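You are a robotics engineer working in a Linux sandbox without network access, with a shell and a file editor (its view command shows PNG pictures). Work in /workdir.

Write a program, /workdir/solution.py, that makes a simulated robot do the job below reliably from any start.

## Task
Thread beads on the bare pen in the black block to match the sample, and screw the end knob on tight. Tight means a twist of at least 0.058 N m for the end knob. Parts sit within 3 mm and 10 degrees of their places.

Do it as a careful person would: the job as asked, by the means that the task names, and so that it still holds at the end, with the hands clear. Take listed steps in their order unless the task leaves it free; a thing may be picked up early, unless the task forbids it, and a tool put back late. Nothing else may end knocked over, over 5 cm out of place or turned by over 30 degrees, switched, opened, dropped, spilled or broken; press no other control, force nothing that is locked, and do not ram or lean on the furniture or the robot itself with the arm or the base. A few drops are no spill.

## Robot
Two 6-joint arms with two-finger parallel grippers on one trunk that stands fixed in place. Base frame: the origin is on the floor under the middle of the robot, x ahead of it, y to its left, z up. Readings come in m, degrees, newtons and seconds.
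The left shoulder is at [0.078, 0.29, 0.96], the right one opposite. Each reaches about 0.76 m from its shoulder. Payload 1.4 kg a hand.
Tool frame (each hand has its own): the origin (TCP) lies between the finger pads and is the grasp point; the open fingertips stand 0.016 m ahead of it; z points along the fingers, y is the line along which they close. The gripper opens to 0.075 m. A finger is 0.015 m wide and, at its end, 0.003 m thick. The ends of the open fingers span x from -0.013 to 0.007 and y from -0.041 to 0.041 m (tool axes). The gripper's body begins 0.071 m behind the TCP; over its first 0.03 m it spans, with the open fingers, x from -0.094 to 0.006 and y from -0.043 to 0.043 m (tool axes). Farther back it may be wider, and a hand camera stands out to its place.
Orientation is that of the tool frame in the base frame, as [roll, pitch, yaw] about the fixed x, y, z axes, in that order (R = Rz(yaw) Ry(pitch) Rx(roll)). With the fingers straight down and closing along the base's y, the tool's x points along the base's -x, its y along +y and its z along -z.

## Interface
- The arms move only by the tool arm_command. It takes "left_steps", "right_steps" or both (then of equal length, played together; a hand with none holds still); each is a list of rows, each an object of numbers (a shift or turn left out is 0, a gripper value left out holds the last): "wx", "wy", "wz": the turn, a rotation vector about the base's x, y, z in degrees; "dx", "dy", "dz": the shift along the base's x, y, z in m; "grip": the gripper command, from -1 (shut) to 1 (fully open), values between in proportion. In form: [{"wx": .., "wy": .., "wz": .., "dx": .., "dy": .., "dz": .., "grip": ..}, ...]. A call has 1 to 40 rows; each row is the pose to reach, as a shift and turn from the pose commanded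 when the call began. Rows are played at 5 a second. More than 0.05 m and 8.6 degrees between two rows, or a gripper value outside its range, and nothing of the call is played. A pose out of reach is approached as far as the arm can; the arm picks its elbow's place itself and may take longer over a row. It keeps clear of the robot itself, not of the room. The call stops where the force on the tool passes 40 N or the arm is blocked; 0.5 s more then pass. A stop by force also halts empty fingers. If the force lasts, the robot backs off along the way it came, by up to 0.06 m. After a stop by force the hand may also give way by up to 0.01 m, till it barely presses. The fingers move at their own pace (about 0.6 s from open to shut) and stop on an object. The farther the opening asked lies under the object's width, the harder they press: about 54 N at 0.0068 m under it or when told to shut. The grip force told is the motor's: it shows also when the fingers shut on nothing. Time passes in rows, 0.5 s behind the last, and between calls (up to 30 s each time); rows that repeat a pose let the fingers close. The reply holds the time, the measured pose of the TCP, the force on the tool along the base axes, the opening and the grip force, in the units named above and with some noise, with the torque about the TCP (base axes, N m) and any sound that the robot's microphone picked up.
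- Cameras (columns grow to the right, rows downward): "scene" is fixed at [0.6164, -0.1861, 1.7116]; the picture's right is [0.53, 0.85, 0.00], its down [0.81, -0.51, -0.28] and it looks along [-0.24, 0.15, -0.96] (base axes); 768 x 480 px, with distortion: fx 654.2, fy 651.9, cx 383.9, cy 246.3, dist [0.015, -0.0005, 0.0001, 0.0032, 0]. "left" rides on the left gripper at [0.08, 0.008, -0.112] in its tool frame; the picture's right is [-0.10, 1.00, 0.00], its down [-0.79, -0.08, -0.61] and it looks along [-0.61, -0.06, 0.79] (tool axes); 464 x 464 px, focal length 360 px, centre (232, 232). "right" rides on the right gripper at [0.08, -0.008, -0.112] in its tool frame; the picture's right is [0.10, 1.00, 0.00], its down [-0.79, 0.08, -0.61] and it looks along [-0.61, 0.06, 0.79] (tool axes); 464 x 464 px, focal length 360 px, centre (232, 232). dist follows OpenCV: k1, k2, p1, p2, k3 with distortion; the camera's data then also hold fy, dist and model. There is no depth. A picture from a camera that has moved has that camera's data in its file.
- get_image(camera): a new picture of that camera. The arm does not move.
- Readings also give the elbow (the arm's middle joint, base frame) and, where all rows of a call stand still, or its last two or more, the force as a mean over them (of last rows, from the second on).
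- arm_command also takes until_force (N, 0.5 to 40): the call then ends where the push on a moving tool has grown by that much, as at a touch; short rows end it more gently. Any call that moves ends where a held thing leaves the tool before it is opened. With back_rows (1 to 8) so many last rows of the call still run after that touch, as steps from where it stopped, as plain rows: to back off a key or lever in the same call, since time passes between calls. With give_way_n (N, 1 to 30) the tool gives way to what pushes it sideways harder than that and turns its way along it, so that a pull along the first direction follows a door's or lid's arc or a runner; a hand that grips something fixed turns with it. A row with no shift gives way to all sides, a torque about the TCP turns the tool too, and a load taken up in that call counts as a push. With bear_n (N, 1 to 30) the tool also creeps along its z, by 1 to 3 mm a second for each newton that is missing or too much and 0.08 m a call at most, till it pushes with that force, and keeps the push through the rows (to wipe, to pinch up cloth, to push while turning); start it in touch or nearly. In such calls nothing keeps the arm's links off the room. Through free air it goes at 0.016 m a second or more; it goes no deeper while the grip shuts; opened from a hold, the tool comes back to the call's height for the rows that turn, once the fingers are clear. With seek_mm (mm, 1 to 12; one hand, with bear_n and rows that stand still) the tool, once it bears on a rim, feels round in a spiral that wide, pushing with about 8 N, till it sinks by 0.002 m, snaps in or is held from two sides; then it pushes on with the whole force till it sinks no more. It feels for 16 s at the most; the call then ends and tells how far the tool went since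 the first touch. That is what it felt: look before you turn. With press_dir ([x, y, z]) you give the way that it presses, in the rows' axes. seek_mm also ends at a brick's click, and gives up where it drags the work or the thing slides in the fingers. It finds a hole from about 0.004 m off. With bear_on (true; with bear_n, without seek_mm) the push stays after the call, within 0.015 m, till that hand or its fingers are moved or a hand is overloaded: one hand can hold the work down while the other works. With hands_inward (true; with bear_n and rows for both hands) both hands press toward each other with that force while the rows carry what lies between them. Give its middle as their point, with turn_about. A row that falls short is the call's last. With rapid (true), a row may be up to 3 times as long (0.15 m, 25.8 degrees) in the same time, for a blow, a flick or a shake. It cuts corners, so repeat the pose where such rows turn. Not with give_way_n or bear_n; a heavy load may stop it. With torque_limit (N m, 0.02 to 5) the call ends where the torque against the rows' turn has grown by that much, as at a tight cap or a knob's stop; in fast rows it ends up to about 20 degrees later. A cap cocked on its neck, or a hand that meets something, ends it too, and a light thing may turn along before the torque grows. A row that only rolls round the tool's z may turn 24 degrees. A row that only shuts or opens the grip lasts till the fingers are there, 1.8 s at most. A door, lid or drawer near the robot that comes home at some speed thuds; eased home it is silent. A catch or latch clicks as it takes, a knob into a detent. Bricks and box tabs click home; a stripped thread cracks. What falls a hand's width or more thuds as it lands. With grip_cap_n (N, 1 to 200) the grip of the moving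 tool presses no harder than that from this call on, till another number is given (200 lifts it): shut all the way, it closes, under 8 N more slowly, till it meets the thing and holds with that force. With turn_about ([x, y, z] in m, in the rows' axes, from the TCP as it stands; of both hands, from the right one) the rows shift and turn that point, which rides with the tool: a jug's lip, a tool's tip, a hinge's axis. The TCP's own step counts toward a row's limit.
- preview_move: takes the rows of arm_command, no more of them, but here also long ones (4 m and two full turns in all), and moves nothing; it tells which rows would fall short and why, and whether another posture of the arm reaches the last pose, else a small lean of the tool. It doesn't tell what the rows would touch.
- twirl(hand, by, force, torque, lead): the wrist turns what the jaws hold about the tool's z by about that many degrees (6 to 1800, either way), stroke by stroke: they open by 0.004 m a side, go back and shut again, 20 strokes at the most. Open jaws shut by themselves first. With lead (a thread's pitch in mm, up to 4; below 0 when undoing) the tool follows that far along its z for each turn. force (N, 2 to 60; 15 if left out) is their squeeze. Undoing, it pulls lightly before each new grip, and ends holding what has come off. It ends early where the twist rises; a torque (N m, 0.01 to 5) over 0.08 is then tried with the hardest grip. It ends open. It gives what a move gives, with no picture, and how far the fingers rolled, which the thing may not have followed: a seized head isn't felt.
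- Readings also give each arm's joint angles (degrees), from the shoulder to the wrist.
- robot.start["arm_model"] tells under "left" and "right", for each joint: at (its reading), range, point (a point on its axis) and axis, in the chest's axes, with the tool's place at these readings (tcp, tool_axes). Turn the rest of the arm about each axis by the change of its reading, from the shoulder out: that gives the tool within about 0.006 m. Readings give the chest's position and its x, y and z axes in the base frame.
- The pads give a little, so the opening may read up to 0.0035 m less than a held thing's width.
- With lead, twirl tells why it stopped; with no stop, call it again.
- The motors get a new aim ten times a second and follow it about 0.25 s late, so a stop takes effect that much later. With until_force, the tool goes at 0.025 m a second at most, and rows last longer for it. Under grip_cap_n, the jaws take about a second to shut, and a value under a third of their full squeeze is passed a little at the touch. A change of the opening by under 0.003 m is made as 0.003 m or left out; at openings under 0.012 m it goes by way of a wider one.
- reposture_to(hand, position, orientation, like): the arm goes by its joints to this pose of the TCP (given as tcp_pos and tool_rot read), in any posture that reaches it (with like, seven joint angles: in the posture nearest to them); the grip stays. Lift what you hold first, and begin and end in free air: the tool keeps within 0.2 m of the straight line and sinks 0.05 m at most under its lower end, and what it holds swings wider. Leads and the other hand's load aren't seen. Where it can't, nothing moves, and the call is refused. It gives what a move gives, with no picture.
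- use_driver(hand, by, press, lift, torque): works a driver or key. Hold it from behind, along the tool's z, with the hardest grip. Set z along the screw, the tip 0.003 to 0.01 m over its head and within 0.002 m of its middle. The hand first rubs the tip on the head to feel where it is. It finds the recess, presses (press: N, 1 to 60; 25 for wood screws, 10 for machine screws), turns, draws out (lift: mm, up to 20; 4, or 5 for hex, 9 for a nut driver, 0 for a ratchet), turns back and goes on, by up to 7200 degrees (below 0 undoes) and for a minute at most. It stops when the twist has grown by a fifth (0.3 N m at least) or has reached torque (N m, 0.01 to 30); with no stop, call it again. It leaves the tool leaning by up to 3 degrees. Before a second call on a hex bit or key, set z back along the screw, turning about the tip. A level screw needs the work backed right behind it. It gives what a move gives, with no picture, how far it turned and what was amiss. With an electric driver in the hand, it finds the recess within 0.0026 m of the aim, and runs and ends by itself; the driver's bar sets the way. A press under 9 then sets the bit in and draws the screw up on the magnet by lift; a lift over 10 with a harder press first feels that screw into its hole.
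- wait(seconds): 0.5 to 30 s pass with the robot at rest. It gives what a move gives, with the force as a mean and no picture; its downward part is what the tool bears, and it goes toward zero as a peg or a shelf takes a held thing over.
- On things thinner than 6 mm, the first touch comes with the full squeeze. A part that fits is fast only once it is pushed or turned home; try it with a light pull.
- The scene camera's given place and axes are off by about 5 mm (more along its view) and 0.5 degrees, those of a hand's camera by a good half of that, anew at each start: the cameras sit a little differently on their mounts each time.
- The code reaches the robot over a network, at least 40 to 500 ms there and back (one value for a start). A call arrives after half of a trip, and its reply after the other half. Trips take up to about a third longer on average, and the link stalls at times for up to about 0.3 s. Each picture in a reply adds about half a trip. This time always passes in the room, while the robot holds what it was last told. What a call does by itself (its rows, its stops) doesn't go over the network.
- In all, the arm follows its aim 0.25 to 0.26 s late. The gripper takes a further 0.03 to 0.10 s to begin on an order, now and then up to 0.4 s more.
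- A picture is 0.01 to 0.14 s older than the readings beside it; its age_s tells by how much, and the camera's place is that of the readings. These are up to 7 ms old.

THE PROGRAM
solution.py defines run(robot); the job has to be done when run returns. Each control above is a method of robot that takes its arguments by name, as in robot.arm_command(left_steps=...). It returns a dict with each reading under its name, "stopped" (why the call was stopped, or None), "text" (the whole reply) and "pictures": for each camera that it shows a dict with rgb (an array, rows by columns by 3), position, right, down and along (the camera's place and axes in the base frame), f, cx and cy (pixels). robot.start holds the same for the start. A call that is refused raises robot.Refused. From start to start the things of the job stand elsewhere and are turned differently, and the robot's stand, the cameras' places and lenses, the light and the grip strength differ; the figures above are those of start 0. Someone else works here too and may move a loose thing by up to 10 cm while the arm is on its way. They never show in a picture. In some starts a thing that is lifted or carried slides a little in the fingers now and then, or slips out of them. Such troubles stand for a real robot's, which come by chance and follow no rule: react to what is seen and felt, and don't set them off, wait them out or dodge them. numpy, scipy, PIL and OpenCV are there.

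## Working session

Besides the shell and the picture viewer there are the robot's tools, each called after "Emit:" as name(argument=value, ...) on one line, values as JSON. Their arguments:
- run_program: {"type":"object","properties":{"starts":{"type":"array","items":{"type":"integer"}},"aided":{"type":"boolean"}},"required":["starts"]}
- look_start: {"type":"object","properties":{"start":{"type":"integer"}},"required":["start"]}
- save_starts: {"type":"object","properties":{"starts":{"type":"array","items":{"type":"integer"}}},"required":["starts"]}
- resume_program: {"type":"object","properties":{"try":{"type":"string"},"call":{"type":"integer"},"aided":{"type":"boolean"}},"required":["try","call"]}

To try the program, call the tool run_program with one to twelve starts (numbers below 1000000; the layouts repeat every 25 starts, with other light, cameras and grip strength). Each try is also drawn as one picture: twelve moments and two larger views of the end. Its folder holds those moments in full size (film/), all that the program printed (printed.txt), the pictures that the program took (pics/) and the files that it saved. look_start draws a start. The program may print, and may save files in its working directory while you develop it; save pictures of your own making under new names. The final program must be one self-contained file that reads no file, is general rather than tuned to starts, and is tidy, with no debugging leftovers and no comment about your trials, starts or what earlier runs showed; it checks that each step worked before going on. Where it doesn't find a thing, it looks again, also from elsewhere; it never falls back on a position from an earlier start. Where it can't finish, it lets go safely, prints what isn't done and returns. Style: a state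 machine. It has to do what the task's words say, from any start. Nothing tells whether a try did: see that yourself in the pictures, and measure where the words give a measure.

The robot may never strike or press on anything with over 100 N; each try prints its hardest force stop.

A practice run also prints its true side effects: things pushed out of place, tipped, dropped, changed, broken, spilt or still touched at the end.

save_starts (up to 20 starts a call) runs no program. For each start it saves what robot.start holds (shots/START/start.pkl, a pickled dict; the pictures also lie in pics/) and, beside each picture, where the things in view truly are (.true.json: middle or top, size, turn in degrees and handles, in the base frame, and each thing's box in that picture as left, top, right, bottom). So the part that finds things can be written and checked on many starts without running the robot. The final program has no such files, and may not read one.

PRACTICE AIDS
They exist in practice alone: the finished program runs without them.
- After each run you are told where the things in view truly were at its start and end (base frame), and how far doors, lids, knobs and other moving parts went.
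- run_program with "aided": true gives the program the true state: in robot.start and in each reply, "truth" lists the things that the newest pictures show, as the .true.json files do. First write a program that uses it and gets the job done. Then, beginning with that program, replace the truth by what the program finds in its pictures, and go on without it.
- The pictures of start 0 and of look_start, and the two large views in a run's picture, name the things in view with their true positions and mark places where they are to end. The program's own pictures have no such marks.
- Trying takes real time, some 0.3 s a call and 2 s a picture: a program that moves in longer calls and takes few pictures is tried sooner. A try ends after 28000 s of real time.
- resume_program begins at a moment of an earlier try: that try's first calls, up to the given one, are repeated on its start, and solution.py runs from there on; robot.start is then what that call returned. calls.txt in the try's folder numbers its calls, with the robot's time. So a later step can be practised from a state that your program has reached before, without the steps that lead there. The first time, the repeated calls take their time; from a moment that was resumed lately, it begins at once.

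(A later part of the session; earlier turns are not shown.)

Emit:
run_program(starts=[310,335,315,324,327,312,316,317,318,319,322,323], aided=true)

```text
start 310: the program ran to its end; ended at 2357 s after 1032 calls; force stops 0; side effects: none; picture: runs/048_start310/film.png
truly, at the start (base frame, m): gold spacer bead middle [0.734, -0.038, 0.744], turned -95.0 degrees; purple round bead middle [0.38, 0.067, 0.747], turned 104.0 degrees; white faceted bead middle [0.482, 0.04, 0.745], turned -123.0 degrees; pink melon bead middle [0.469, -0.022, 0.748], turned -44.0 degrees; teal round bead middle [0.371, -0.079, 0.747], turned 6.0 degrees; gold spacer bead middle [0.661, 0.0, 0.744], turned -124.0 degrees; end knob middle [0.416, -0.056, 0.748], turned -157.0 degrees; pin board middle [0.529, 0.14, 0.747], turned -90.0 degrees; pin board middle [0.529, -0.12, 0.747], turned -90.0 degrees; bare pen middle [0.561, 0.01, 0.822], turned -90.0 degrees; blue faceted bead middle [0.555, -0.12, 0.755], turned -90.0 degrees; pen block middle [0.561, 0.01, 0.764], turned -90.0 degrees; yellow round bead middle [0.607, 0.14, 0.757], turned -90.0 degrees; sample stand middle [0.605, 0.252, 0.823], turned -50.0 degrees; sliding lid middle [0.516, 0.412, 0.749], turned 0.0 degrees
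truly, at the end (base frame, m): gold spacer bead middle [0.563, 0.009, 0.887], turned -55.0 degrees; purple round bead middle [0.563, 0.009, 0.835], turned 107.0 degrees; white faceted bead middle [0.563, 0.009, 0.847], turned -113.0 degrees; pink melon bead middle [0.563, 0.009, 0.86], turned -31.0 degrees; teal round bead middle [0.563, 0.009, 0.876], turned 18.0 degrees; gold spacer bead middle [0.563, 0.009, 0.824], turned -96.0 degrees; end knob middle [0.563, 0.009, 0.898], turned 106.0 degrees
sample: gold, purple, white, pink, teal, gold, knob
the gold is on the rod
the purple is on the rod
the white is on the rod
the pink is on the rod
the teal is on the rod
the gold is on the rod
the knob is on the rod
the knob's twist is 0.018 N m
the knob's twist is 0.029 N m
  !! 806 stopped in row 19 (left hand): the held thing left the tool; the commanded pose is now the measured one ['stopped in row 19 (left hand): the held thing left the tool; the commanded pose is now the measured one']
screw: the left arm stopped: stopped in row 19 (left hand): the held thing left the tool; the commanded pose is now the measured one
the knob's twist is 0.029 N m
the knob's twist is 0.048 N m
the knob's twist is 0.063 N m
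the knob's twist is 0.067 N m
the knob's twist is 0.075 N m
the knob's twist is 0.065 N m
done: the beads match the sample and the knob is tight
calls 1032 views 111 real 1413 cpu 34 rss 300 (-1, -1) (-1, -1)

start 335: the program ran to its end; ended at 3066 s after 1330 calls; force stops 0; side effects: none; picture: runs/048_start335/film.png
truly, at the start (base frame, m): gold spacer bead middle [0.734, -0.038, 0.744], turned -95.0 degrees; purple round bead middle [0.38, 0.067, 0.747], turned 104.0 degrees; white faceted bead middle [0.482, 0.04, 0.745], turned -123.0 degrees; pink melon bead middle [0.469, -0.022, 0.748], turned -44.0 degrees; teal round bead middle [0.371, -0.079, 0.747], turned 6.0 degrees; gold spacer bead middle [0.661, 0.0, 0.744], turned -124.0 degrees; end knob middle [0.416, -0.056, 0.748], turned -157.0 degrees; pin board middle [0.529, -0.12, 0.747], turned -90.0 degrees; blue faceted bead middle [0.555, -0.12, 0.755], turned -90.0 degrees; pin board middle [0.529, 0.14, 0.747], turned -90.0 degrees; bare pen middle [0.561, 0.01, 0.822], turned -90.0 degrees; pen block middle [0.561, 0.01, 0.764], turned -90.0 degrees; yellow round bead middle [0.607, 0.14, 0.757], turned -90.0 degrees
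truly, at the end (base frame, m): gold spacer bead middle [0.566, 0.01, 0.887], turned -61.0 degrees; purple round bead middle [0.566, 0.01, 0.835], turned 103.0 degrees; white faceted bead middle [0.566, 0.01, 0.847], turned -132.0 degrees; pink melon bead middle [0.566, 0.01, 0.86], turned -36.0 degrees; teal round bead middle [0.566, 0.01, 0.876], turned 14.0 degrees; gold spacer bead middle [0.566, 0.011, 0.824], turned -111.0 degrees; end knob middle [0.566, 0.01, 0.898], turned 104.0 degrees
sample: gold, purple, white, pink, teal, gold, knob
choose: no gold is in view
choose: no gold is in view
the gold is on the rod
the purple is on the rod
pick: the white is no longer where it was
the white is on the rod
the pink is on the rod
the teal is on the rod
choose: no gold is in view
the gold is on the rod
the knob is on the rod
the knob's twist is 0.017 N m
the knob's twist is 0.040 N m
the knob's twist is 0.024 N m
  !! 1031 stopped in row 16 (left hand): the held thing left the tool; the commanded pose is now the measured one ['stopped in row 16 (left hand): the held thing left the tool; the commanded pose is now the measured one']
screw: the left arm stopped: stopped in row 16 (left hand): the held thing left the tool; the commanded pose is now the measured one
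the knob's twist is 0.038 N m
the knob's twist is 0.052 N m
the knob's twist is 0.030 N m
the knob's twist is 0.059 N m
the knob's twist is 0.060 N m
the knob's twist is 0.055 N m
the knob's twist is 0.068 N m
the knob's twist is 0.073 N m
the knob's twist is 0.070 N m
done: the beads match the sample and the knob is tight
calls 1330 views 166 real 1787 cpu 48 rss 305 (-1, -1) (-1, -1)

start 315: the program ran to its end; ended at 2047 s after 857 calls; force stops 0; side effects: none; picture: runs/048_start315/film.png
truly, at the start (base frame, m): gold spacer bead middle [0.222, -0.398, 0.744], turned 16.0 degrees; purple round bead middle [0.55, -0.292, 0.747], turned -154.0 degrees; white faceted bead middle [0.307, -0.207, 0.745], turned 103.0 degrees; pink melon bead middle [0.371, -0.24, 0.748], turned -25.0 degrees; teal round bead middle [0.386, -0.329, 0.747], turned -18.0 degrees; gold spacer bead middle [0.474, -0.376, 0.744], turned 161.0 degrees; end knob middle [0.513, -0.044, 0.748], turned 65.0 degrees; blue faceted bead middle [0.343, -0.371, 0.755], turned -135.0 degrees; pin board middle [0.324, -0.353, 0.747], turned -135.0 degrees; bare pen middle [0.439, -0.284, 0.822], turned -135.0 degrees; pen block middle [0.439, -0.284, 0.764], turned -135.0 degrees; yellow round bead middle [0.564, -0.224, 0.757], turned -135.0 degrees; pin board middle [0.508, -0.169, 0.747], turned -135.0 degrees
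truly, at the end (base frame, m): gold spacer bead middle [0.441, -0.282, 0.887], turned 170.0 degrees; purple round bead middle [0.441, -0.281, 0.835], turned -114.0 degrees; white faceted bead middle [0.441, -0.281, 0.847], turned 109.0 degrees; pink melon bead middle [0.442, -0.281, 0.86], turned 20.0 degrees; teal round bead middle [0.442, -0.281, 0.876], turned 38.0 degrees; gold spacer bead middle [0.441, -0.281, 0.824], turned -104.0 degrees; end knob middle [0.441, -0.281, 0.898], turned -17.0 degrees
sample: gold, purple, white, pink, teal, gold, knob
pick: the fingers do not hold the gold
the gold is on the rod
the purple is on the rod
the white is on the rod
the pink is on the rod
the teal is on the rod
the gold is on the rod
the knob is on the rod
the knob's twist is 0.030 N m
the knob's twist is 0.051 N m
the knob's twist is 0.060 N m
the knob's twist is 0.060 N m
the knob's twist is 0.069 N m
the knob's twist is 0.087 N m
done: the beads match the sample and the knob is tight
calls 857 views 101 real 1286 cpu 30 rss 297 (-1, -1) (-1, -1)

start 324: the program ran to its end; ended at 2189 s after 852 calls; force stops 0; side effects: none; picture: runs/048_start324/film.png
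truly, at the start (base frame, m): gold spacer bead middle [0.362, -0.092, 0.744], turned 177.0 degrees; purple round bead middle [0.365, -0.306, 0.747], turned 129.0 degrees; white faceted bead middle [0.41, -0.448, 0.745], turned 149.0 degrees; pink melon bead middle [0.228, -0.21, 0.748], turned 70.0 degrees; teal round bead middle [0.293, -0.173, 0.747], turned 64.0 degrees; gold spacer bead middle [0.361, -0.163, 0.744], turned -169.0 degrees; end knob middle [0.402, -0.198, 0.748], turned 53.0 degrees; blue faceted bead middle [0.343, -0.371, 0.755], turned -135.0 degrees; pin board middle [0.325, -0.353, 0.747], turned -135.0 degrees; bare pen middle [0.439, -0.284, 0.822], turned -135.0 degrees; pen block middle [0.439, -0.284, 0.764], turned -135.0 degrees; yellow round bead middle [0.564, -0.224, 0.757], turned -135.0 degrees; pin board middle [0.508, -0.169, 0.747], turned -135.0 degrees
truly, at the end (base frame, m): gold spacer bead middle [0.445, -0.284, 0.887], turned -154.0 degrees; purple round bead middle [0.443, -0.284, 0.835], turned -164.0 degrees; white faceted bead middle [0.444, -0.284, 0.847], turned -93.0 degrees; pink melon bead middle [0.444, -0.284, 0.86], turned 28.0 degrees; teal round bead middle [0.445, -0.284, 0.876], turned 68.0 degrees; gold spacer bead middle [0.443, -0.284, 0.824], turned -125.0 degrees; end knob middle [0.445, -0.283, 0.898], turned 0.0 degrees
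sample: gold, purple, white, pink, teal, gold, knob
the gold is on the rod
the purple is on the rod
the white is on the rod
align: the pink did not go onto the rod
the pink is on the rod
the teal is on the rod
the gold is on the rod
the knob is on the rod
the knob's twist is 0.029 N m
the knob's twist is 0.047 N m
the knob's twist is 0.059 N m
the knob's twist is 0.072 N m
the knob's twist is 0.089 N m
done: the beads match the sample and the knob is tight
calls 852 views 100 real 1333 cpu 30 rss 296 (-1, -1) (-1, -1)

start 327: the program ran to its end; ended at 2041 s after 870 calls; force stops 0; side effects: none; picture: runs/048_start327/film.png
truly, at the start (base frame, m): gold spacer bead middle [0.271, -0.001, 0.744], turned 160.0 degrees; purple round bead middle [0.276, 0.064, 0.747], turned 37.0 degrees; white faceted bead middle [0.346, -0.12, 0.745], turned 10.0 degrees; pink melon bead middle [0.291, -0.22, 0.748], turned 38.0 degrees; teal round bead middle [0.376, -0.075, 0.747], turned -141.0 degrees; gold spacer bead middle [0.603, -0.096, 0.744], turned -130.0 degrees; end knob middle [0.434, 0.038, 0.748], turned -144.0 degrees; bare pen middle [0.461, -0.04, 0.822], turned -90.0 degrees; pin board middle [0.429, -0.17, 0.747], turned -90.0 degrees; blue faceted bead middle [0.455, -0.17, 0.755], turned -90.0 degrees; pin board middle [0.429, 0.09, 0.747], turned -90.0 degrees; pen block middle [0.461, -0.04, 0.764], turned -90.0 degrees; yellow round bead middle [0.507, 0.09, 0.757], turned -90.0 degrees; sample stand middle [0.566, 0.192, 0.823], turned -55.0 degrees; sliding lid middle [0.416, 0.362, 0.749], turned 0.0 degrees
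truly, at the end (base frame, m): gold spacer bead middle [0.463, -0.039, 0.887], turned 129.0 degrees; purple round bead middle [0.463, -0.04, 0.835], turned 23.0 degrees; white faceted bead middle [0.463, -0.039, 0.847], turned -4.0 degrees; pink melon bead middle [0.463, -0.039, 0.86], turned 31.0 degrees; teal round bead middle [0.463, -0.039, 0.876], turned -138.0 degrees; gold spacer bead middle [0.463, -0.04, 0.824], turned -104.0 degrees; end knob middle [0.463, -0.039, 0.898], turned 80.0 degrees
sample: gold, purple, white, pink, teal, gold, knob
the gold is on the rod
the purple is on the rod
the white is on the rod
the pink is on the rod
the teal is on the rod
the gold is on the rod
the knob is on the rod
the knob's twist is 0.014 N m
the knob's twist is 0.024 N m
the knob's twist is 0.022 N m
the knob's twist is 0.062 N m
the knob's twist is 0.052 N m
the knob's twist is 0.065 N m
the knob's twist is 0.077 N m
the knob's twist is 0.092 N m
done: the beads match the sample and the knob is tight
calls 870 views 93 real 1314 cpu 32 rss 295 (-1, -1) (-1, -1)

start 312: the program ran to its end; ended at 2263 s after 905 calls; force stops 0; side effects: none; picture: runs/048_start312/film.png
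truly, at the start (base frame, m): gold spacer bead middle [0.221, -0.375, 0.744], turned -118.0 degrees; purple round bead middle [0.299, -0.249, 0.747], turned -26.0 degrees; white faceted bead middle [0.357, -0.409, 0.755], turned -130.0 degrees; pink melon bead middle [0.497, -0.348, 0.748], turned 24.0 degrees; teal round bead middle [0.352, -0.289, 0.747], turned 77.0 degrees; gold spacer bead middle [0.536, -0.061, 0.744], turned -76.0 degrees; end knob middle [0.355, -0.19, 0.748], turned 61.0 degrees; blue faceted bead middle [0.343, -0.371, 0.755], turned -135.0 degrees; pin board middle [0.325, -0.353, 0.747], turned -135.0 degrees; bare pen middle [0.439, -0.284, 0.822], turned -135.0 degrees; pen block middle [0.439, -0.284, 0.764], turned -135.0 degrees; yellow round bead middle [0.564, -0.224, 0.757], turned -135.0 degrees; pin board middle [0.508, -0.169, 0.747], turned -135.0 degrees
truly, at the end (base frame, m): gold spacer bead middle [0.443, -0.284, 0.887], turned -22.0 degrees; purple round bead middle [0.443, -0.284, 0.835], turned -43.0 degrees; white faceted bead middle [0.442, -0.284, 0.847], turned -33.0 degrees; pink melon bead middle [0.443, -0.284, 0.86], turned 83.0 degrees; teal round bead middle [0.443, -0.284, 0.876], turned 106.0 degrees; gold spacer bead middle [0.442, -0.284, 0.824], turned -53.0 degrees; end knob middle [0.443, -0.284, 0.898], turned -14.0 degrees
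sample: gold, purple, white, pink, teal, gold, knob
the gold is on the rod
the purple is on the rod
lower: the right arm stopped: it fell short
  !! 166 None ['heard: thud']
the white is on the rod
the pink is on the rod
the teal is on the rod
the gold is on the rod
the knob is on the rod
the knob's twist is 0.030 N m
the knob's twist is 0.030 N m
the knob's twist is 0.041 N m
the knob's twist is 0.067 N m
the knob's twist is 0.088 N m
done: the beads match the sample and the knob is tight
calls 905 views 124 real 1358 cpu 34 rss 298 (-1, -1) (-1, -1)

start 316: the program ran to its end; ended at 1912 s after 819 calls; force stops 0; side effects: none; picture: runs/048_start316/film.png
truly, at the start (base frame, m): gold spacer bead middle [0.341, -0.453, 0.744], turned 149.0 degrees; purple round bead middle [0.388, -0.083, 0.747], turned 160.0 degrees; white faceted bead middle [0.262, -0.203, 0.745], turned 21.0 degrees; pink melon bead middle [0.53, -0.315, 0.748], turned 20.0 degrees; teal round bead middle [0.474, -0.372, 0.747], turned 17.0 degrees; gold spacer bead middle [0.56, -0.061, 0.744], turned -46.0 degrees; end knob middle [0.378, -0.177, 0.748], turned -179.0 degrees; blue faceted bead middle [0.343, -0.371, 0.755], turned -135.0 degrees; pin board middle [0.324, -0.353, 0.747], turned -135.0 degrees; bare pen middle [0.439, -0.284, 0.822], turned -135.0 degrees; pen block middle [0.439, -0.284, 0.764], turned -135.0 degrees; pin board middle [0.508, -0.169, 0.747], turned -135.0 degrees; yellow round bead middle [0.564, -0.224, 0.757], turned -135.0 degrees; sample stand middle [0.635, -0.164, 0.823], turned -146.0 degrees
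truly, at the end (base frame, m): gold spacer bead middle [0.444, -0.282, 0.887], turned -117.0 degrees; purple round bead middle [0.443, -0.281, 0.835], turned -174.0 degrees; white faceted bead middle [0.444, -0.281, 0.847], turned 4.0 degrees; pink melon bead middle [0.444, -0.282, 0.86], turned 70.0 degrees; teal round bead middle [0.444, -0.282, 0.876], turned 65.0 degrees; gold spacer bead middle [0.443, -0.281, 0.824], turned -8.0 degrees; end knob middle [0.445, -0.281, 0.898], turned 112.0 degrees
sample: gold, purple, white, pink, teal, gold, knob
the gold is on the rod
the purple is on the rod
the white is on the rod
the pink is on the rod
the teal is on the rod
the gold is on the rod
the knob is on the rod
the knob's twist is 0.014 N m
the knob's twist is 0.036 N m
the knob's twist is 0.040 N m
the knob's twist is 0.066 N m
the knob's twist is 0.068 N m
the knob's twist is 0.063 N m
the knob's twist is 0.094 N m
done: the beads match the sample and the knob is tight
calls 819 views 91 real 1291 cpu 28 rss 294 (-1, -1) (-1, -1)

start 317: the program ran to its end; ended at 1153 s after 417 calls; force stops 0; side effects: none; picture: runs/048_start317/film.png
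truly, at the start (base frame, m): gold spacer bead middle [0.494, 0.131, 0.744], turned -143.0 degrees; purple round bead middle [0.62, 0.134, 0.747], turned -54.0 degrees; white faceted bead middle [0.448, 0.077, 0.745], turned -22.0 degrees; pink melon bead middle [0.469, 0.274, 0.748], turned 37.0 degrees; teal round bead middle [0.522, -0.098, 0.747], turned 75.0 degrees; gold spacer bead middle [0.645, 0.054, 0.744], turned 49.0 degrees; end knob middle [0.491, -0.191, 0.748], turned -168.0 degrees; pin board middle [0.547, -0.06, 0.747], turned -93.0 degrees; sliding lid middle [0.516, 0.462, 0.749], turned 0.0 degrees; blue faceted bead middle [0.573, -0.061, 0.755], turned -93.0 degrees; bare pen middle [0.561, 0.06, 0.822], turned -90.0 degrees; pen block middle [0.561, 0.06, 0.764], turned -90.0 degrees
truly, at the end (base frame, m): purple round bead middle [0.559, 0.061, 0.835], turned -93.0 degrees; pink melon bead middle [0.559, 0.061, 0.86], turned -26.0 degrees; teal round bead middle [0.558, 0.061, 0.876], turned 57.0 degrees; gold spacer bead middle [0.645, 0.054, 0.744], turned 49.0 degrees; end knob middle [0.491, -0.191, 0.748], turned -168.0 degrees
sample: gold, purple, white, pink, teal, gold, knob
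the gold is on the rod
the purple is on the rod
the white is on the rod
the pink is on the rod
the teal is on the rod
rake: the gold is out of reach
rake: the gold is out of reach
rake: the gold is out of reach
rake: the gold is out of reach
pick: the fingertips meet something at another height than the part's foot
rake: the gold is out of reach
rake: the gold is out of reach
rake: the gold is out of reach
not done: threading the gold, threading the knob, tightening the knob, the check against the sample
calls 417 views 141 real 484 cpu 47 rss 295 (-1, -1) (-1, -1)

start 318: the program ran to its end; ended at 2318 s after 1001 calls; force stops 0; side effects: none; picture: runs/048_start318/film.png
truly, at the start (base frame, m): gold spacer bead middle [0.251, 0.059, 0.744], turned -167.0 degrees; purple round bead middle [0.313, 0.275, 0.747], turned 62.0 degrees; white faceted bead middle [0.325, -0.019, 0.745], turned 130.0 degrees; pink melon bead middle [0.38, 0.215, 0.748], turned -34.0 degrees; teal round bead middle [0.329, 0.024, 0.747], turned 31.0 degrees; gold spacer bead middle [0.358, -0.073, 0.744], turned -4.0 degrees; end knob middle [0.264, -0.043, 0.748], turned 151.0 degrees; bare pen middle [0.461, 0.01, 0.822], turned -90.0 degrees; pin board middle [0.429, -0.12, 0.747], turned -90.0 degrees; pin board middle [0.429, 0.14, 0.747], turned -90.0 degrees; blue faceted bead middle [0.455, -0.12, 0.755], turned -90.0 degrees; pen block middle [0.461, 0.01, 0.764], turned -90.0 degrees; yellow round bead middle [0.507, 0.14, 0.757], turned -90.0 degrees; sample stand middle [0.47, 0.264, 0.823], turned -56.0 degrees; sliding lid middle [0.416, 0.412, 0.749], turned 0.0 degrees
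truly, at the end (base frame, m): gold spacer bead middle [0.464, 0.006, 0.887], turned 167.0 degrees; purple round bead middle [0.464, 0.007, 0.835], turned 44.0 degrees; white faceted bead middle [0.464, 0.007, 0.847], turned 131.0 degrees; pink melon bead middle [0.464, 0.007, 0.86], turned -46.0 degrees; teal round bead middle [0.464, 0.007, 0.876], turned 26.0 degrees; gold spacer bead middle [0.464, 0.008, 0.824], turned -15.0 degrees; end knob middle [0.465, 0.007, 0.898], turned 36.0 degrees
sample: gold, purple, white, pink, teal, gold, knob
the gold is on the rod
the purple is on the rod
the white is on the rod
the pink is on the rod
the teal is on the rod
the gold is on the rod
the knob is on the rod
the knob's twist is 0.019 N m
the knob's twist is -0.001 N m
the knob's twist is 0.019 N m
the knob's twist is 0.039 N m
the knob's twist is 0.052 N m
the knob's twist is 0.056 N m
the knob's twist is 0.055 N m
the knob's twist is 0.062 N m
the knob's twist is 0.074 N m
the knob's twist is 0.069 N m
the knob's twist is 0.069 N m
done: the beads match the sample and the knob is tight
calls 1001 views 95 real 1536 cpu 34 rss 298 (-1, -1) (-1, -1)

start 319: the program ran to its end; ended at 2100 s after 820 calls; force stops 0; side effects: none; picture: runs/048_start319/film.png
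truly, at the start (base frame, m): gold spacer bead middle [0.531, 0.067, 0.744], turned -38.0 degrees; purple round bead middle [0.594, 0.107, 0.747], turned 108.0 degrees; white faceted bead middle [0.314, 0.0, 0.745], turned -133.0 degrees; pink melon bead middle [0.524, 0.111, 0.748], turned -144.0 degrees; teal round bead middle [0.388, -0.011, 0.747], turned -55.0 degrees; gold spacer bead middle [0.414, -0.12, 0.744], turned 148.0 degrees; end knob middle [0.356, 0.29, 0.748], turned 157.0 degrees; pin board middle [0.379, 0.19, 0.747], turned -90.0 degrees; bare pen middle [0.411, 0.06, 0.822], turned -90.0 degrees; yellow round bead middle [0.457, 0.19, 0.757], turned -90.0 degrees; sample stand middle [0.482, 0.299, 0.823], turned -101.0 degrees; pen block middle [0.411, 0.06, 0.764], turned -90.0 degrees; sliding lid middle [0.366, 0.462, 0.749], turned 0.0 degrees; blue faceted bead middle [0.405, -0.07, 0.755], turned -90.0 degrees; pin board middle [0.379, -0.07, 0.747], turned -90.0 degrees
truly, at the end (base frame, m): gold spacer bead middle [0.412, 0.059, 0.824], turned -16.0 degrees; purple round bead middle [0.412, 0.059, 0.835], turned 66.0 degrees; white faceted bead middle [0.412, 0.059, 0.847], turned -125.0 degrees; pink melon bead middle [0.412, 0.059, 0.86], turned 177.0 degrees; teal round bead middle [0.412, 0.059, 0.876], turned -41.0 degrees; gold spacer bead middle [0.412, 0.059, 0.887], turned 146.0 degrees; end knob middle [0.412, 0.059, 0.898], turned -28.0 degrees
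sample: gold, purple, white, pink, teal, gold, knob
the gold is on the rod
the purple is on the rod
pick: the white is no longer where it was
the white is on the rod
the pink is on the rod
the teal is on the rod
the gold is on the rod
the knob is on the rod
the knob's twist is 0.013 N m
the knob's twist is 0.109 N m
done: the beads match the sample and the knob is tight
calls 820 views 106 real 1383 cpu 36 rss 296 (-1, -1) (-1, -1)

start 322: the program ran to its end; ended at 2099 s after 924 calls; force stops 1, the hardest at 40 N; side effects: none; picture: runs/048_start322/film.png
truly, at the start (base frame, m): gold spacer bead middle [0.324, -0.051, 0.744], turned -6.0 degrees; purple round bead middle [0.335, -0.206, 0.747], turned 160.0 degrees; white faceted bead middle [0.63, -0.024, 0.745], turned -167.0 degrees; pink melon bead middle [0.448, 0.083, 0.748], turned 177.0 degrees; teal round bead middle [0.613, -0.201, 0.747], turned 67.0 degrees; gold spacer bead middle [0.323, -0.001, 0.744], turned -48.0 degrees; end knob middle [0.272, -0.188, 0.748], turned -120.0 degrees; bare pen middle [0.461, 0.01, 0.822], turned -90.0 degrees; pen block middle [0.461, 0.01, 0.764], turned -90.0 degrees; pin board middle [0.429, -0.12, 0.747], turned -90.0 degrees; blue faceted bead middle [0.455, -0.12, 0.755], turned -90.0 degrees; pin board middle [0.429, 0.14, 0.747], turned -90.0 degrees; yellow round bead middle [0.507, 0.14, 0.757], turned -90.0 degrees; sample stand middle [0.531, 0.244, 0.823], turned -85.0 degrees
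truly, at the end (base frame, m): gold spacer bead middle [0.462, 0.008, 0.887], turned -8.0 degrees; purple round bead middle [0.462, 0.009, 0.835], turned 167.0 degrees; white faceted bead middle [0.462, 0.009, 0.847], turned -144.0 degrees; pink melon bead middle [0.462, 0.009, 0.86], turned 169.0 degrees; teal round bead middle [0.462, 0.009, 0.876], turned 127.0 degrees; gold spacer bead middle [0.462, 0.009, 0.824], turned -46.0 degrees; end knob middle [0.462, 0.009, 0.898], turned 146.0 degrees
sample: gold, purple, white, pink, teal, gold, knob
the gold is on the rod
the purple is on the rod
the white is on the rod
the pink is on the rod
pick: the teal is no longer where it was
  !! 228 stopped in row 26 (right hand): the force on the tool passed its limit at 40 N (the readings are from after the stop); the commanded pose is now the measured one ['stopped in row 26 (right hand): the force on the tool passed its limit at 40 N (the readings are from after the stop); the commanded pose is now the measured one']
pick: the right arm stopped: stopped in row 26 (right hand): the force on the tool passed its limit at 40 N (the readings are from after the stop); the commanded pose is now the measured one
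the teal is on the rod
the gold is on the rod
the knob is on the rod
the knob's twist is 0.035 N m
the knob's twist is 0.029 N m
the knob's twist is 0.052 N m
the knob's twist is 0.052 N m
the knob's twist is 0.043 N m
the knob's twist is 0.076 N m
the knob's twist is 0.085 N m
done: the beads match the sample and the knob is tight
calls 924 views 110 real 1341 cpu 37 rss 296 (-1, -1) (-1, -1)

start 323: the program ran to its end; ended at 950 s after 348 calls; force stops 0; side effects: none; picture: runs/048_start323/film.png
truly, at the start (base frame, m): gold spacer bead middle [0.467, 0.161, 0.744], turned 156.0 degrees; purple round bead middle [0.548, 0.211, 0.747], turned 56.0 degrees; white faceted bead middle [0.431, -0.087, 0.745], turned -147.0 degrees; pink melon bead middle [0.428, 0.121, 0.748], turned 150.0 degrees; teal round bead middle [0.5, 0.353, 0.747], turned 84.0 degrees; gold spacer bead middle [0.586, 0.043, 0.744], turned -161.0 degrees; end knob middle [0.705, -0.036, 0.748], turned -112.0 degrees; pin board middle [0.529, 0.24, 0.747], turned -90.0 degrees; bare pen middle [0.561, 0.11, 0.822], turned -90.0 degrees; pin board middle [0.529, -0.02, 0.747], turned -90.0 degrees; pen block middle [0.561, 0.11, 0.764], turned -90.0 degrees; blue faceted bead middle [0.555, -0.02, 0.755], turned -90.0 degrees; yellow round bead middle [0.607, 0.24, 0.757], turned -90.0 degrees; sliding lid middle [0.516, 0.512, 0.749], turned 0.0 degrees
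truly, at the end (base frame, m): gold spacer bead middle [0.56, 0.111, 0.824], turned 103.0 degrees; purple round bead middle [0.757, 0.037, 0.747], turned -150.0 degrees; white faceted bead middle [0.431, -0.087, 0.745], turned -147.0 degrees; pink melon bead middle [0.428, 0.121, 0.748], turned 150.0 degrees; teal round bead middle [0.5, 0.353, 0.747], turned 84.0 degrees; gold spacer bead middle [0.585, 0.043, 0.744], turned -161.0 degrees; end knob middle [0.705, -0.036, 0.748], turned -112.0 degrees
sample: gold, purple, white, pink, teal, gold, knob
the gold is on the rod
pick: the fingers do not hold the purple
confirm: the purple bead is not on the pen
rake: the purple is out of reach
rake: the purple is out of reach
rake: the purple is out of reach
rake: the purple is out of reach
rake: the purple is out of reach
rake: the purple is out of reach
rake: the purple is out of reach
not done: threading the purple, threading the white, threading the pink, threading the teal, threading the gold, threading the knob, tightening the knob, the check against the sample
calls 348 views 126 real 392 cpu 42 rss 285 (-1, -1) (-1, -1)
```

```bash
cd /workdir && wc -l src/* && cat src/a_head.py src/b_arm.py
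```

```text
  101 src/a_head.py
  200 src/b_arm.py
  184 src/c_rig.py
  339 src/d_view.py
   75 src/e_calibrate.py
   87 src/f_ground.py
  677 src/g_job.py
 1663 total
"""Thread beads on the bare pen to match the sample, and screw the end knob on tight.

Both hand cameras first survey the table, which also calibrates the arms. Each part is then
picked under its hand's camera and lined up over the rod while the other hand watches from the
side. The knob is screwed on by swinging the hand about the rod until the wrist feels it tight.

Lengths are in metres and angles in radians. A "read" pose is what the motors report; every
other pose is a true one, in a frame whose table top lies at TABLE.
"""
from collections import Counter, namedtuple
from itertools import product

import cv2
import numpy as np
from scipy.spatial.transform import Rotation

MM, DEG = 1e-3, np.pi / 180
UP = np.array([0.0, 0.0, 1.0])
TABLE = 0.74
CRUISE = TABLE + 0.21                      # fingertip height that clears the pen and the sample
BOARD, BLOCK = 10 * MM, 48 * MM            # the heights of a pin board and of a pen's block
COLLAR, TIP = TABLE + 80 * MM, TABLE + 158 * MM    # where the pen's rod begins and ends
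ROD = 1.5 * MM                             # its radius
TIGHT = 0.058                              # N m
OPEN, AJAR = 75 * MM, 34 * MM              # gripper openings
CORNER = np.array([5, 0, 16]) * MM         # between the fingertips' corners on the camera's side, tool frame
HEEL = np.array([-6, 0, 16]) * MM          # and between their other corners
NAIL = np.array([-1, 3.5, 12]) * MM        # on the back of a shut fingertip


class Trouble(Exception):
    """A step did not work out."""


# ---------------------------------------------------------------- geometry

class Pose(namedtuple("Pose", "p R")):
    """A position and its axes (columns)."""

    def at(self, local):
        return self.p + np.asarray(local) @ self.R.T

    def local(self, point):
        return (np.asarray(point) - self.p) @ self.R

    def moved(self, shift):
        return Pose(self.p + shift, self.R)

    def times(self, other):
        return Pose(self.at(other.p), self.R @ other.R)

    def inverse(self):
        return Pose(-self.p @ self.R, self.R.T)


def norm(v):
    return np.linalg.norm(v, axis=-1)


def unit(v):
    return v / np.linalg.norm(v, axis=-1, keepdims=True)


def flat(v):
    return v * np.array([1.0, 1.0, 0.0])


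def wrap(angle, period=2 * np.pi):
    return (angle + period / 2) % period - period / 2


def skew(v):
    return np.array([[0, -v[2], v[1]], [v[2], 0, -v[0]], [-v[1], v[0], 0]])


def turn(vector):
    return cv2.Rodrigues(np.asarray(vector, float))[0]


def turn_between(start, end):
    return Rotation.from_matrix(end @ start.T).as_rotvec()


def damped(matrix, wanted, damping):
    return np.linalg.solve(matrix.T @ matrix + damping * np.eye(matrix.shape[1]), matrix.T @ wanted)


def heading(azimuth):
    return np.array([np.cos(azimuth), np.sin(azimuth), 0.0])


def azimuth_of(v):
    return np.arctan2(v[1], v[0])


def hand_pose(point, azimuth, tilt, offset=CORNER, roll=0.0):
    """The pose that puts `offset` (tool frame) at `point`, fingers leaning toward `azimuth`."""
    axes = turn(UP * azimuth) @ turn([0, np.pi - tilt, 0]) @ turn(UP * roll)
    return Pose(point - axes @ offset, axes)


# ---------------------------------------------------------------- arms

# Balls (x, y, z, radius in the tool frame) that cover the hand; a finger's y counts from its pad.
FINGER_BALLS = np.array([[3, 1.5, 14, 2], [-5, 1.5, 14, 2], [1, 3, 4, 3.5], [-9, 3, 4, 3.5],
                         [0, 5, -8, 5], [-15, 5, -8, 5], [-2, 8, -24, 8], [-23, 8, -24, 8],
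                         [-7, 14, -50, 14], [-38, 14, -50, 14]]) * MM
BODY_BALLS = np.array([*product((-9, -32, -56, -79), (-28, 0, 28), [-86], [18]), (-44, 0, -130, 35),
                       (-44, 0, -175, 35), (20, 0, -135, 10), (50, 0, -127, 10)]) * MM
CAMERA_BALLS = np.array([*product((-10.5, 10.5), (-10.5, 10.5), (-22, -3), [3]), (0, 0, -12, 13)]) * MM   # its own frame
FINGER_END = np.array([*product((-6, 5.5), (0, 2), [16.5]), *product((-21, 2.5), (0, 8.5), [-4])]) * MM
FINGERS = 2 * len(FINGER_BALLS)
HAND = FINGERS + len(BODY_BALLS) + len(CAMERA_BALLS)
GAZE = np.array([-0.375, 0, 0.927])        # the middle of a hand camera's free view, tool frame


class Arm:
    """One arm: its kinematics, its calibration and its latest readings."""

    JOINTS = [0, 1, 3, 4, 5, 6]
    SQUARE = np.array([0, 0, 90, 90, 90, 0]) * DEG       # upper arm up, forearm level, hand down
    STRAIGHT = 15 * DEG                                  # the elbow of the stretched arm
    DRAG = np.array([0.3, 0.63, 0.6, 0.42, 0.35, 0.42]) * DEG       # a joint trails its aim by this
    PLAY = -np.array([0.17, 0.03, 0.01, 0.02, 0.07, 0.04]) * DEG    # and a link its motor by this
    STIFFNESS = np.array([80, 80, 80, 40, 25, 25])                  # of the motors, N m per radian
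    # Calibration: joint offsets, sag per N m, base shift, base tilt, camera turn.
    EXPECTED = np.r_[np.zeros(6), np.array([0, 0.06, 0, 0.4, 1, 1]) * DEG, np.zeros(8)]
    SPREAD = np.r_[np.array([1, 1, 1, 3, 3, 3, 0.001, 0.06, 0.04, 0.15, 0.4, 0.5]) * DEG,
                   np.array([15, 8, 8]) * MM, np.array([0.5, 1, 0.3, 0.3, 0.3]) * DEG]

    def __init__(self, name, start):
        model, chest = start["arm_model"][name], np.array(start["chest position"])
        self.name = name
        self.inward = -1 if name == "left" else 1
        self.rest = np.radians(model["at"])[self.JOINTS]
        self.limits = np.radians(model["range"])[self.JOINTS]
        self.pivots = np.array(model["point"])[self.JOINTS] + chest
        self.axes = unit(np.array(model["axis"])[self.JOINTS])
        self.tool = Pose(model["tcp"] + chest, turn(turn_between(np.eye(3), np.transpose(model["tool_axes"]))))
        pivots, _, tool = self.chain(self.SQUARE)
        wrist = np.r_[pivots[5, :2], pivots[4, 2]]
        self.base = pivots[0]
        self.links = np.diff(np.vstack([pivots[:4], wrist])[:, [2, 0]], axis=0) @ [1, 1j]
        self.wrist = tool.local(wrist)
        self.errors = self.EXPECTED.copy()
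        self.q, self.sense = self.rest, np.zeros(6)
        self.update(start)
        self.aim, self.landed = self.q, False
        self.table_colour = None
        self.given_mount = self.read.inverse().times(given_camera(start["pictures"][name]))
        self.tips = self.given_mount.local(CORNER)         # the fingertips, in the camera's frame

    def update(self, reply, aims=()):
        """Take new readings; the aims on the way there tell on which side each joint's play lies."""
        axes = Rotation.from_euler("xyz", reply[self.name + "_tool_rot"], degrees=True).as_matrix()
        self.read = Pose(np.array(reply[self.name + "_tcp_pos"]), axes)
        self.width = reply[self.name + "_gripper_width"]
        q = self.joints(self.read)
        if q is None or q[2] < self.STRAIGHT + 5 * DEG:
            q = np.radians(reply[self.name + "_joint angles"])[self.JOINTS]
        for aim, slack in [(aim, 2 * self.DRAG) for aim in aims] + [(q, 0)]:
            dragged = np.clip(self.q, aim - slack, aim + slack)
            self.q, self.sense = dragged, np.clip(self.sense + (dragged - self.q) / (0.17 * DEG), -1, 1)

    def chain(self, q):
        """The joints' pivots and axes and the tool's pose at joint angles q."""
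        frame, pivots, axes = Pose(np.zeros(3), np.eye(3)), [], []
        for pivot, axis, angle in zip(self.pivots, self.axes, q - self.rest):
            pivots.append(frame.at(pivot))
            axes.append(frame.R @ axis)
            step = turn(axis * angle)
            frame = frame.times(Pose(pivot - step @ pivot, step))
        return np.array(pivots), np.array(axes), frame.times(self.tool)

    def joints(self, pose):
        """The joint angles of a read pose, or None if the arm cannot stretch to it."""
        wrist = pose.at(self.wrist) - self.base
        yaw = azimuth_of(wrist)
        axes = turn(-UP * yaw) @ pose.R * [-1, 1, -1]
        pitch, swing, roll = Rotation.from_matrix(axes).as_euler("YXZ")
        shoulder, upper, fore, drop = self.links        # in the arm's plane: up + i * outward
        reach = wrist[2] + 1j * norm(wrist[:2]) - shoulder - drop * np.exp(1j * pitch)
        bend = (abs(reach) ** 2 - abs(upper) ** 2 - abs(fore) ** 2) / (2 * abs(upper) * abs(fore))
        if abs(bend) > 1:
            return None
        elbow = np.arccos(bend) - np.angle(fore / upper)
        lift = np.angle(reach / (upper + fore * np.exp(1j * elbow)))
        side = self.inward
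        return self.SQUARE + wrap(np.array([side * yaw, lift, elbow, pitch - lift - elbow, -side * swing, -side * roll]))

    def gravity(self, q):
        """The weight's torque on each joint."""
        pivots, axes, tool = self.chain(q)
        centres = np.array([(pivots[1] + pivots[2]) / 2, (pivots[2] + pivots[3]) / 2,
                            pivots[4], pivots[5], tool.at([-0.04, 0, -0.1])])
        weights = np.triu(np.tile([13.7, 9.8, 4.4, 3.9, 6.9], (6, 1)), -1)
        return np.einsum("jk,jki,ji->j", weights, np.cross(UP, centres - pivots[:, None]), axes)

    def deflection(self, load):
        return self.errors[:6] + self.errors[6:12] * load

    def footing(self):
        tilt = turn(np.r_[self.errors[15:17], 0])
        return Pose(self.base - tilt @ self.base + self.errors[12:15], tilt)

    def mount(self):
        """The camera's true pose in the tool frame."""
        axes = turn(self.errors[17:20]) @ self.given_mount.R
        return Pose(CORNER - axes @ self.tips, axes)

    def true_pose(self, q, sense=0, read=None):
        """Where the tool truly is at joint readings q; a read pose adds its finer digits."""
        pose = self.footing().times(self.chain(q + self.deflection(self.gravity(q)) + self.PLAY * sense)[2])
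        return pose if read is None else pose.times(self.chain(q)[2].inverse().times(read))

    @property
    def pose(self):
        return self.true_pose(self.q, self.sense, self.read)

    def twists(self, view):
        """How each calibration error shifts (rows 0-2) and turns (rows 3-5) a view's camera."""
        pivots, axes, _ = self.chain(view.q)
        eye = view.camera.p
        joints = np.c_[np.cross(axes, eye - pivots), axes].T
        tilt = np.r_[-skew(eye - self.base), np.eye(3)][:, :2]
        mount = np.r_[-skew(eye - view.tool.at(CORNER)), np.eye(3)] @ view.tool.R
        return np.c_[joints, joints * self.gravity(view.q), np.eye(6, 3), tilt, mount]

    def solve(self, pose, spare=4 * DEG):
        """The joint readings that give a true pose, or None if it is not well within reach."""
        q = self.joints(self.footing().inverse().times(pose))
        if q is None:
            return None
        q = q - self.deflection(self.gravity(q))
        inside = np.all((q > self.limits[:, 0] + spare) & (q < self.limits[:, 1] - spare))
        return q if inside and q[2] > self.STRAIGHT + 5 * DEG + spare else None

    def change(self, shift):
        """The change of the joints that shifts the tool a little."""
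        start, q = self.chain(self.q)[2], self.q
        for _ in range(3):
            pivots, axes, tool = self.chain(q)
            miss = np.r_[start.p + shift - tool.p, turn_between(tool.R, start.R)]
            q = q + damped(np.c_[np.cross(axes, tool.p - pivots), axes].T, miss, 2e-4)
        return q - self.q

    def push(self, force):
        """How far the aim has to lead the joints for the tool to push with a force."""
        pivots, axes, tool = self.chain(self.q)
        return np.cross(axes, tool.p - pivots) @ force / self.STIFFNESS

    def run_up(self, q):
        """A change that moves every joint but the last, and lifts the fingertips straight up."""
        pivots, axes, tool = self.chain(q)
        levers, wrist = np.cross(axes, tool.at(CORNER) - pivots).T, np.array([-3, 3.7, 0]) * DEG
        return np.r_[damped(levers[:, :3], 22 * MM * UP - levers[:, 3:] @ wrist, 5e-4), wrist]

    def fall(self, offset):
        """How a point of the tool moves per radian of the shoulder."""
        return (self.true_pose(self.q + 0.01 * np.eye(6)[1]).at(offset) - self.true_pose(self.q).at(offset)) / 0.01

    def crossing(self, offset, height):
        """Where a point of the tool passes a height if only the shoulder turns."""
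        point, fall = self.pose.at(offset), self.fall(offset)
        return point + fall * (height - point[2]) / fall[2]

    def balls(self, q, width):
        """Balls (x, y, z, radius) that cover the arm, the fingers first."""
        pivots, axes, tool = self.chain(q + self.deflection(self.gravity(q)))
        finger = FINGER_BALLS + [0, width / 2, 0, 0]
        camera = np.c_[self.given_mount.at(CAMERA_BALLS[:, :3]), CAMERA_BALLS[:, 3]]
        hand = np.vstack([finger, finger * [1, -1, 1, 1], BODY_BALLS, camera])
        centres = np.vstack([tool.at(hand[:, :3]), tool.at(self.wrist) - 0.07 * axes[4],
                             np.linspace(pivots[3], pivots[2], 7), np.linspace(pivots[2], pivots[1], 6)[1:]])
        return np.c_[self.footing().at(centres), np.r_[hand[:, 3], np.full(len(centres) - len(hand), 0.04)]]

    def bearing(self, point):
        return azimuth_of(point - self.base)

    def distance(self, point):
        return norm(flat(point - self.base))

    def home(self, bearing=-5 * DEG):
        """A high pose near the shoulder; bearings count toward the other arm."""
        azimuth = bearing * self.inward
        return hand_pose(flat(self.base) + 0.22 * heading(azimuth) + (CRUISE + 0.06) * UP, azimuth, 15 * DEG)

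    def perch(self, bearing):
        """A pose so high that the other arm can work under it."""
        azimuth = bearing * self.inward
        return hand_pose(flat(self.base) + 0.38 * heading(azimuth) + (TABLE + 0.56) * UP, azimuth, 70 * DEG)

    def facing(self, target, azimuth, tilt, distance):
        """A pose whose camera sees a target from a distance, just past the fingertips."""
        return hand_pose(target, azimuth, tilt, offset=self.given_mount.p + distance * GAZE)


def given_camera(picture):
    return Pose(np.array(picture["position"]), np.c_[picture["right"], picture["down"], picture["along"]])
```

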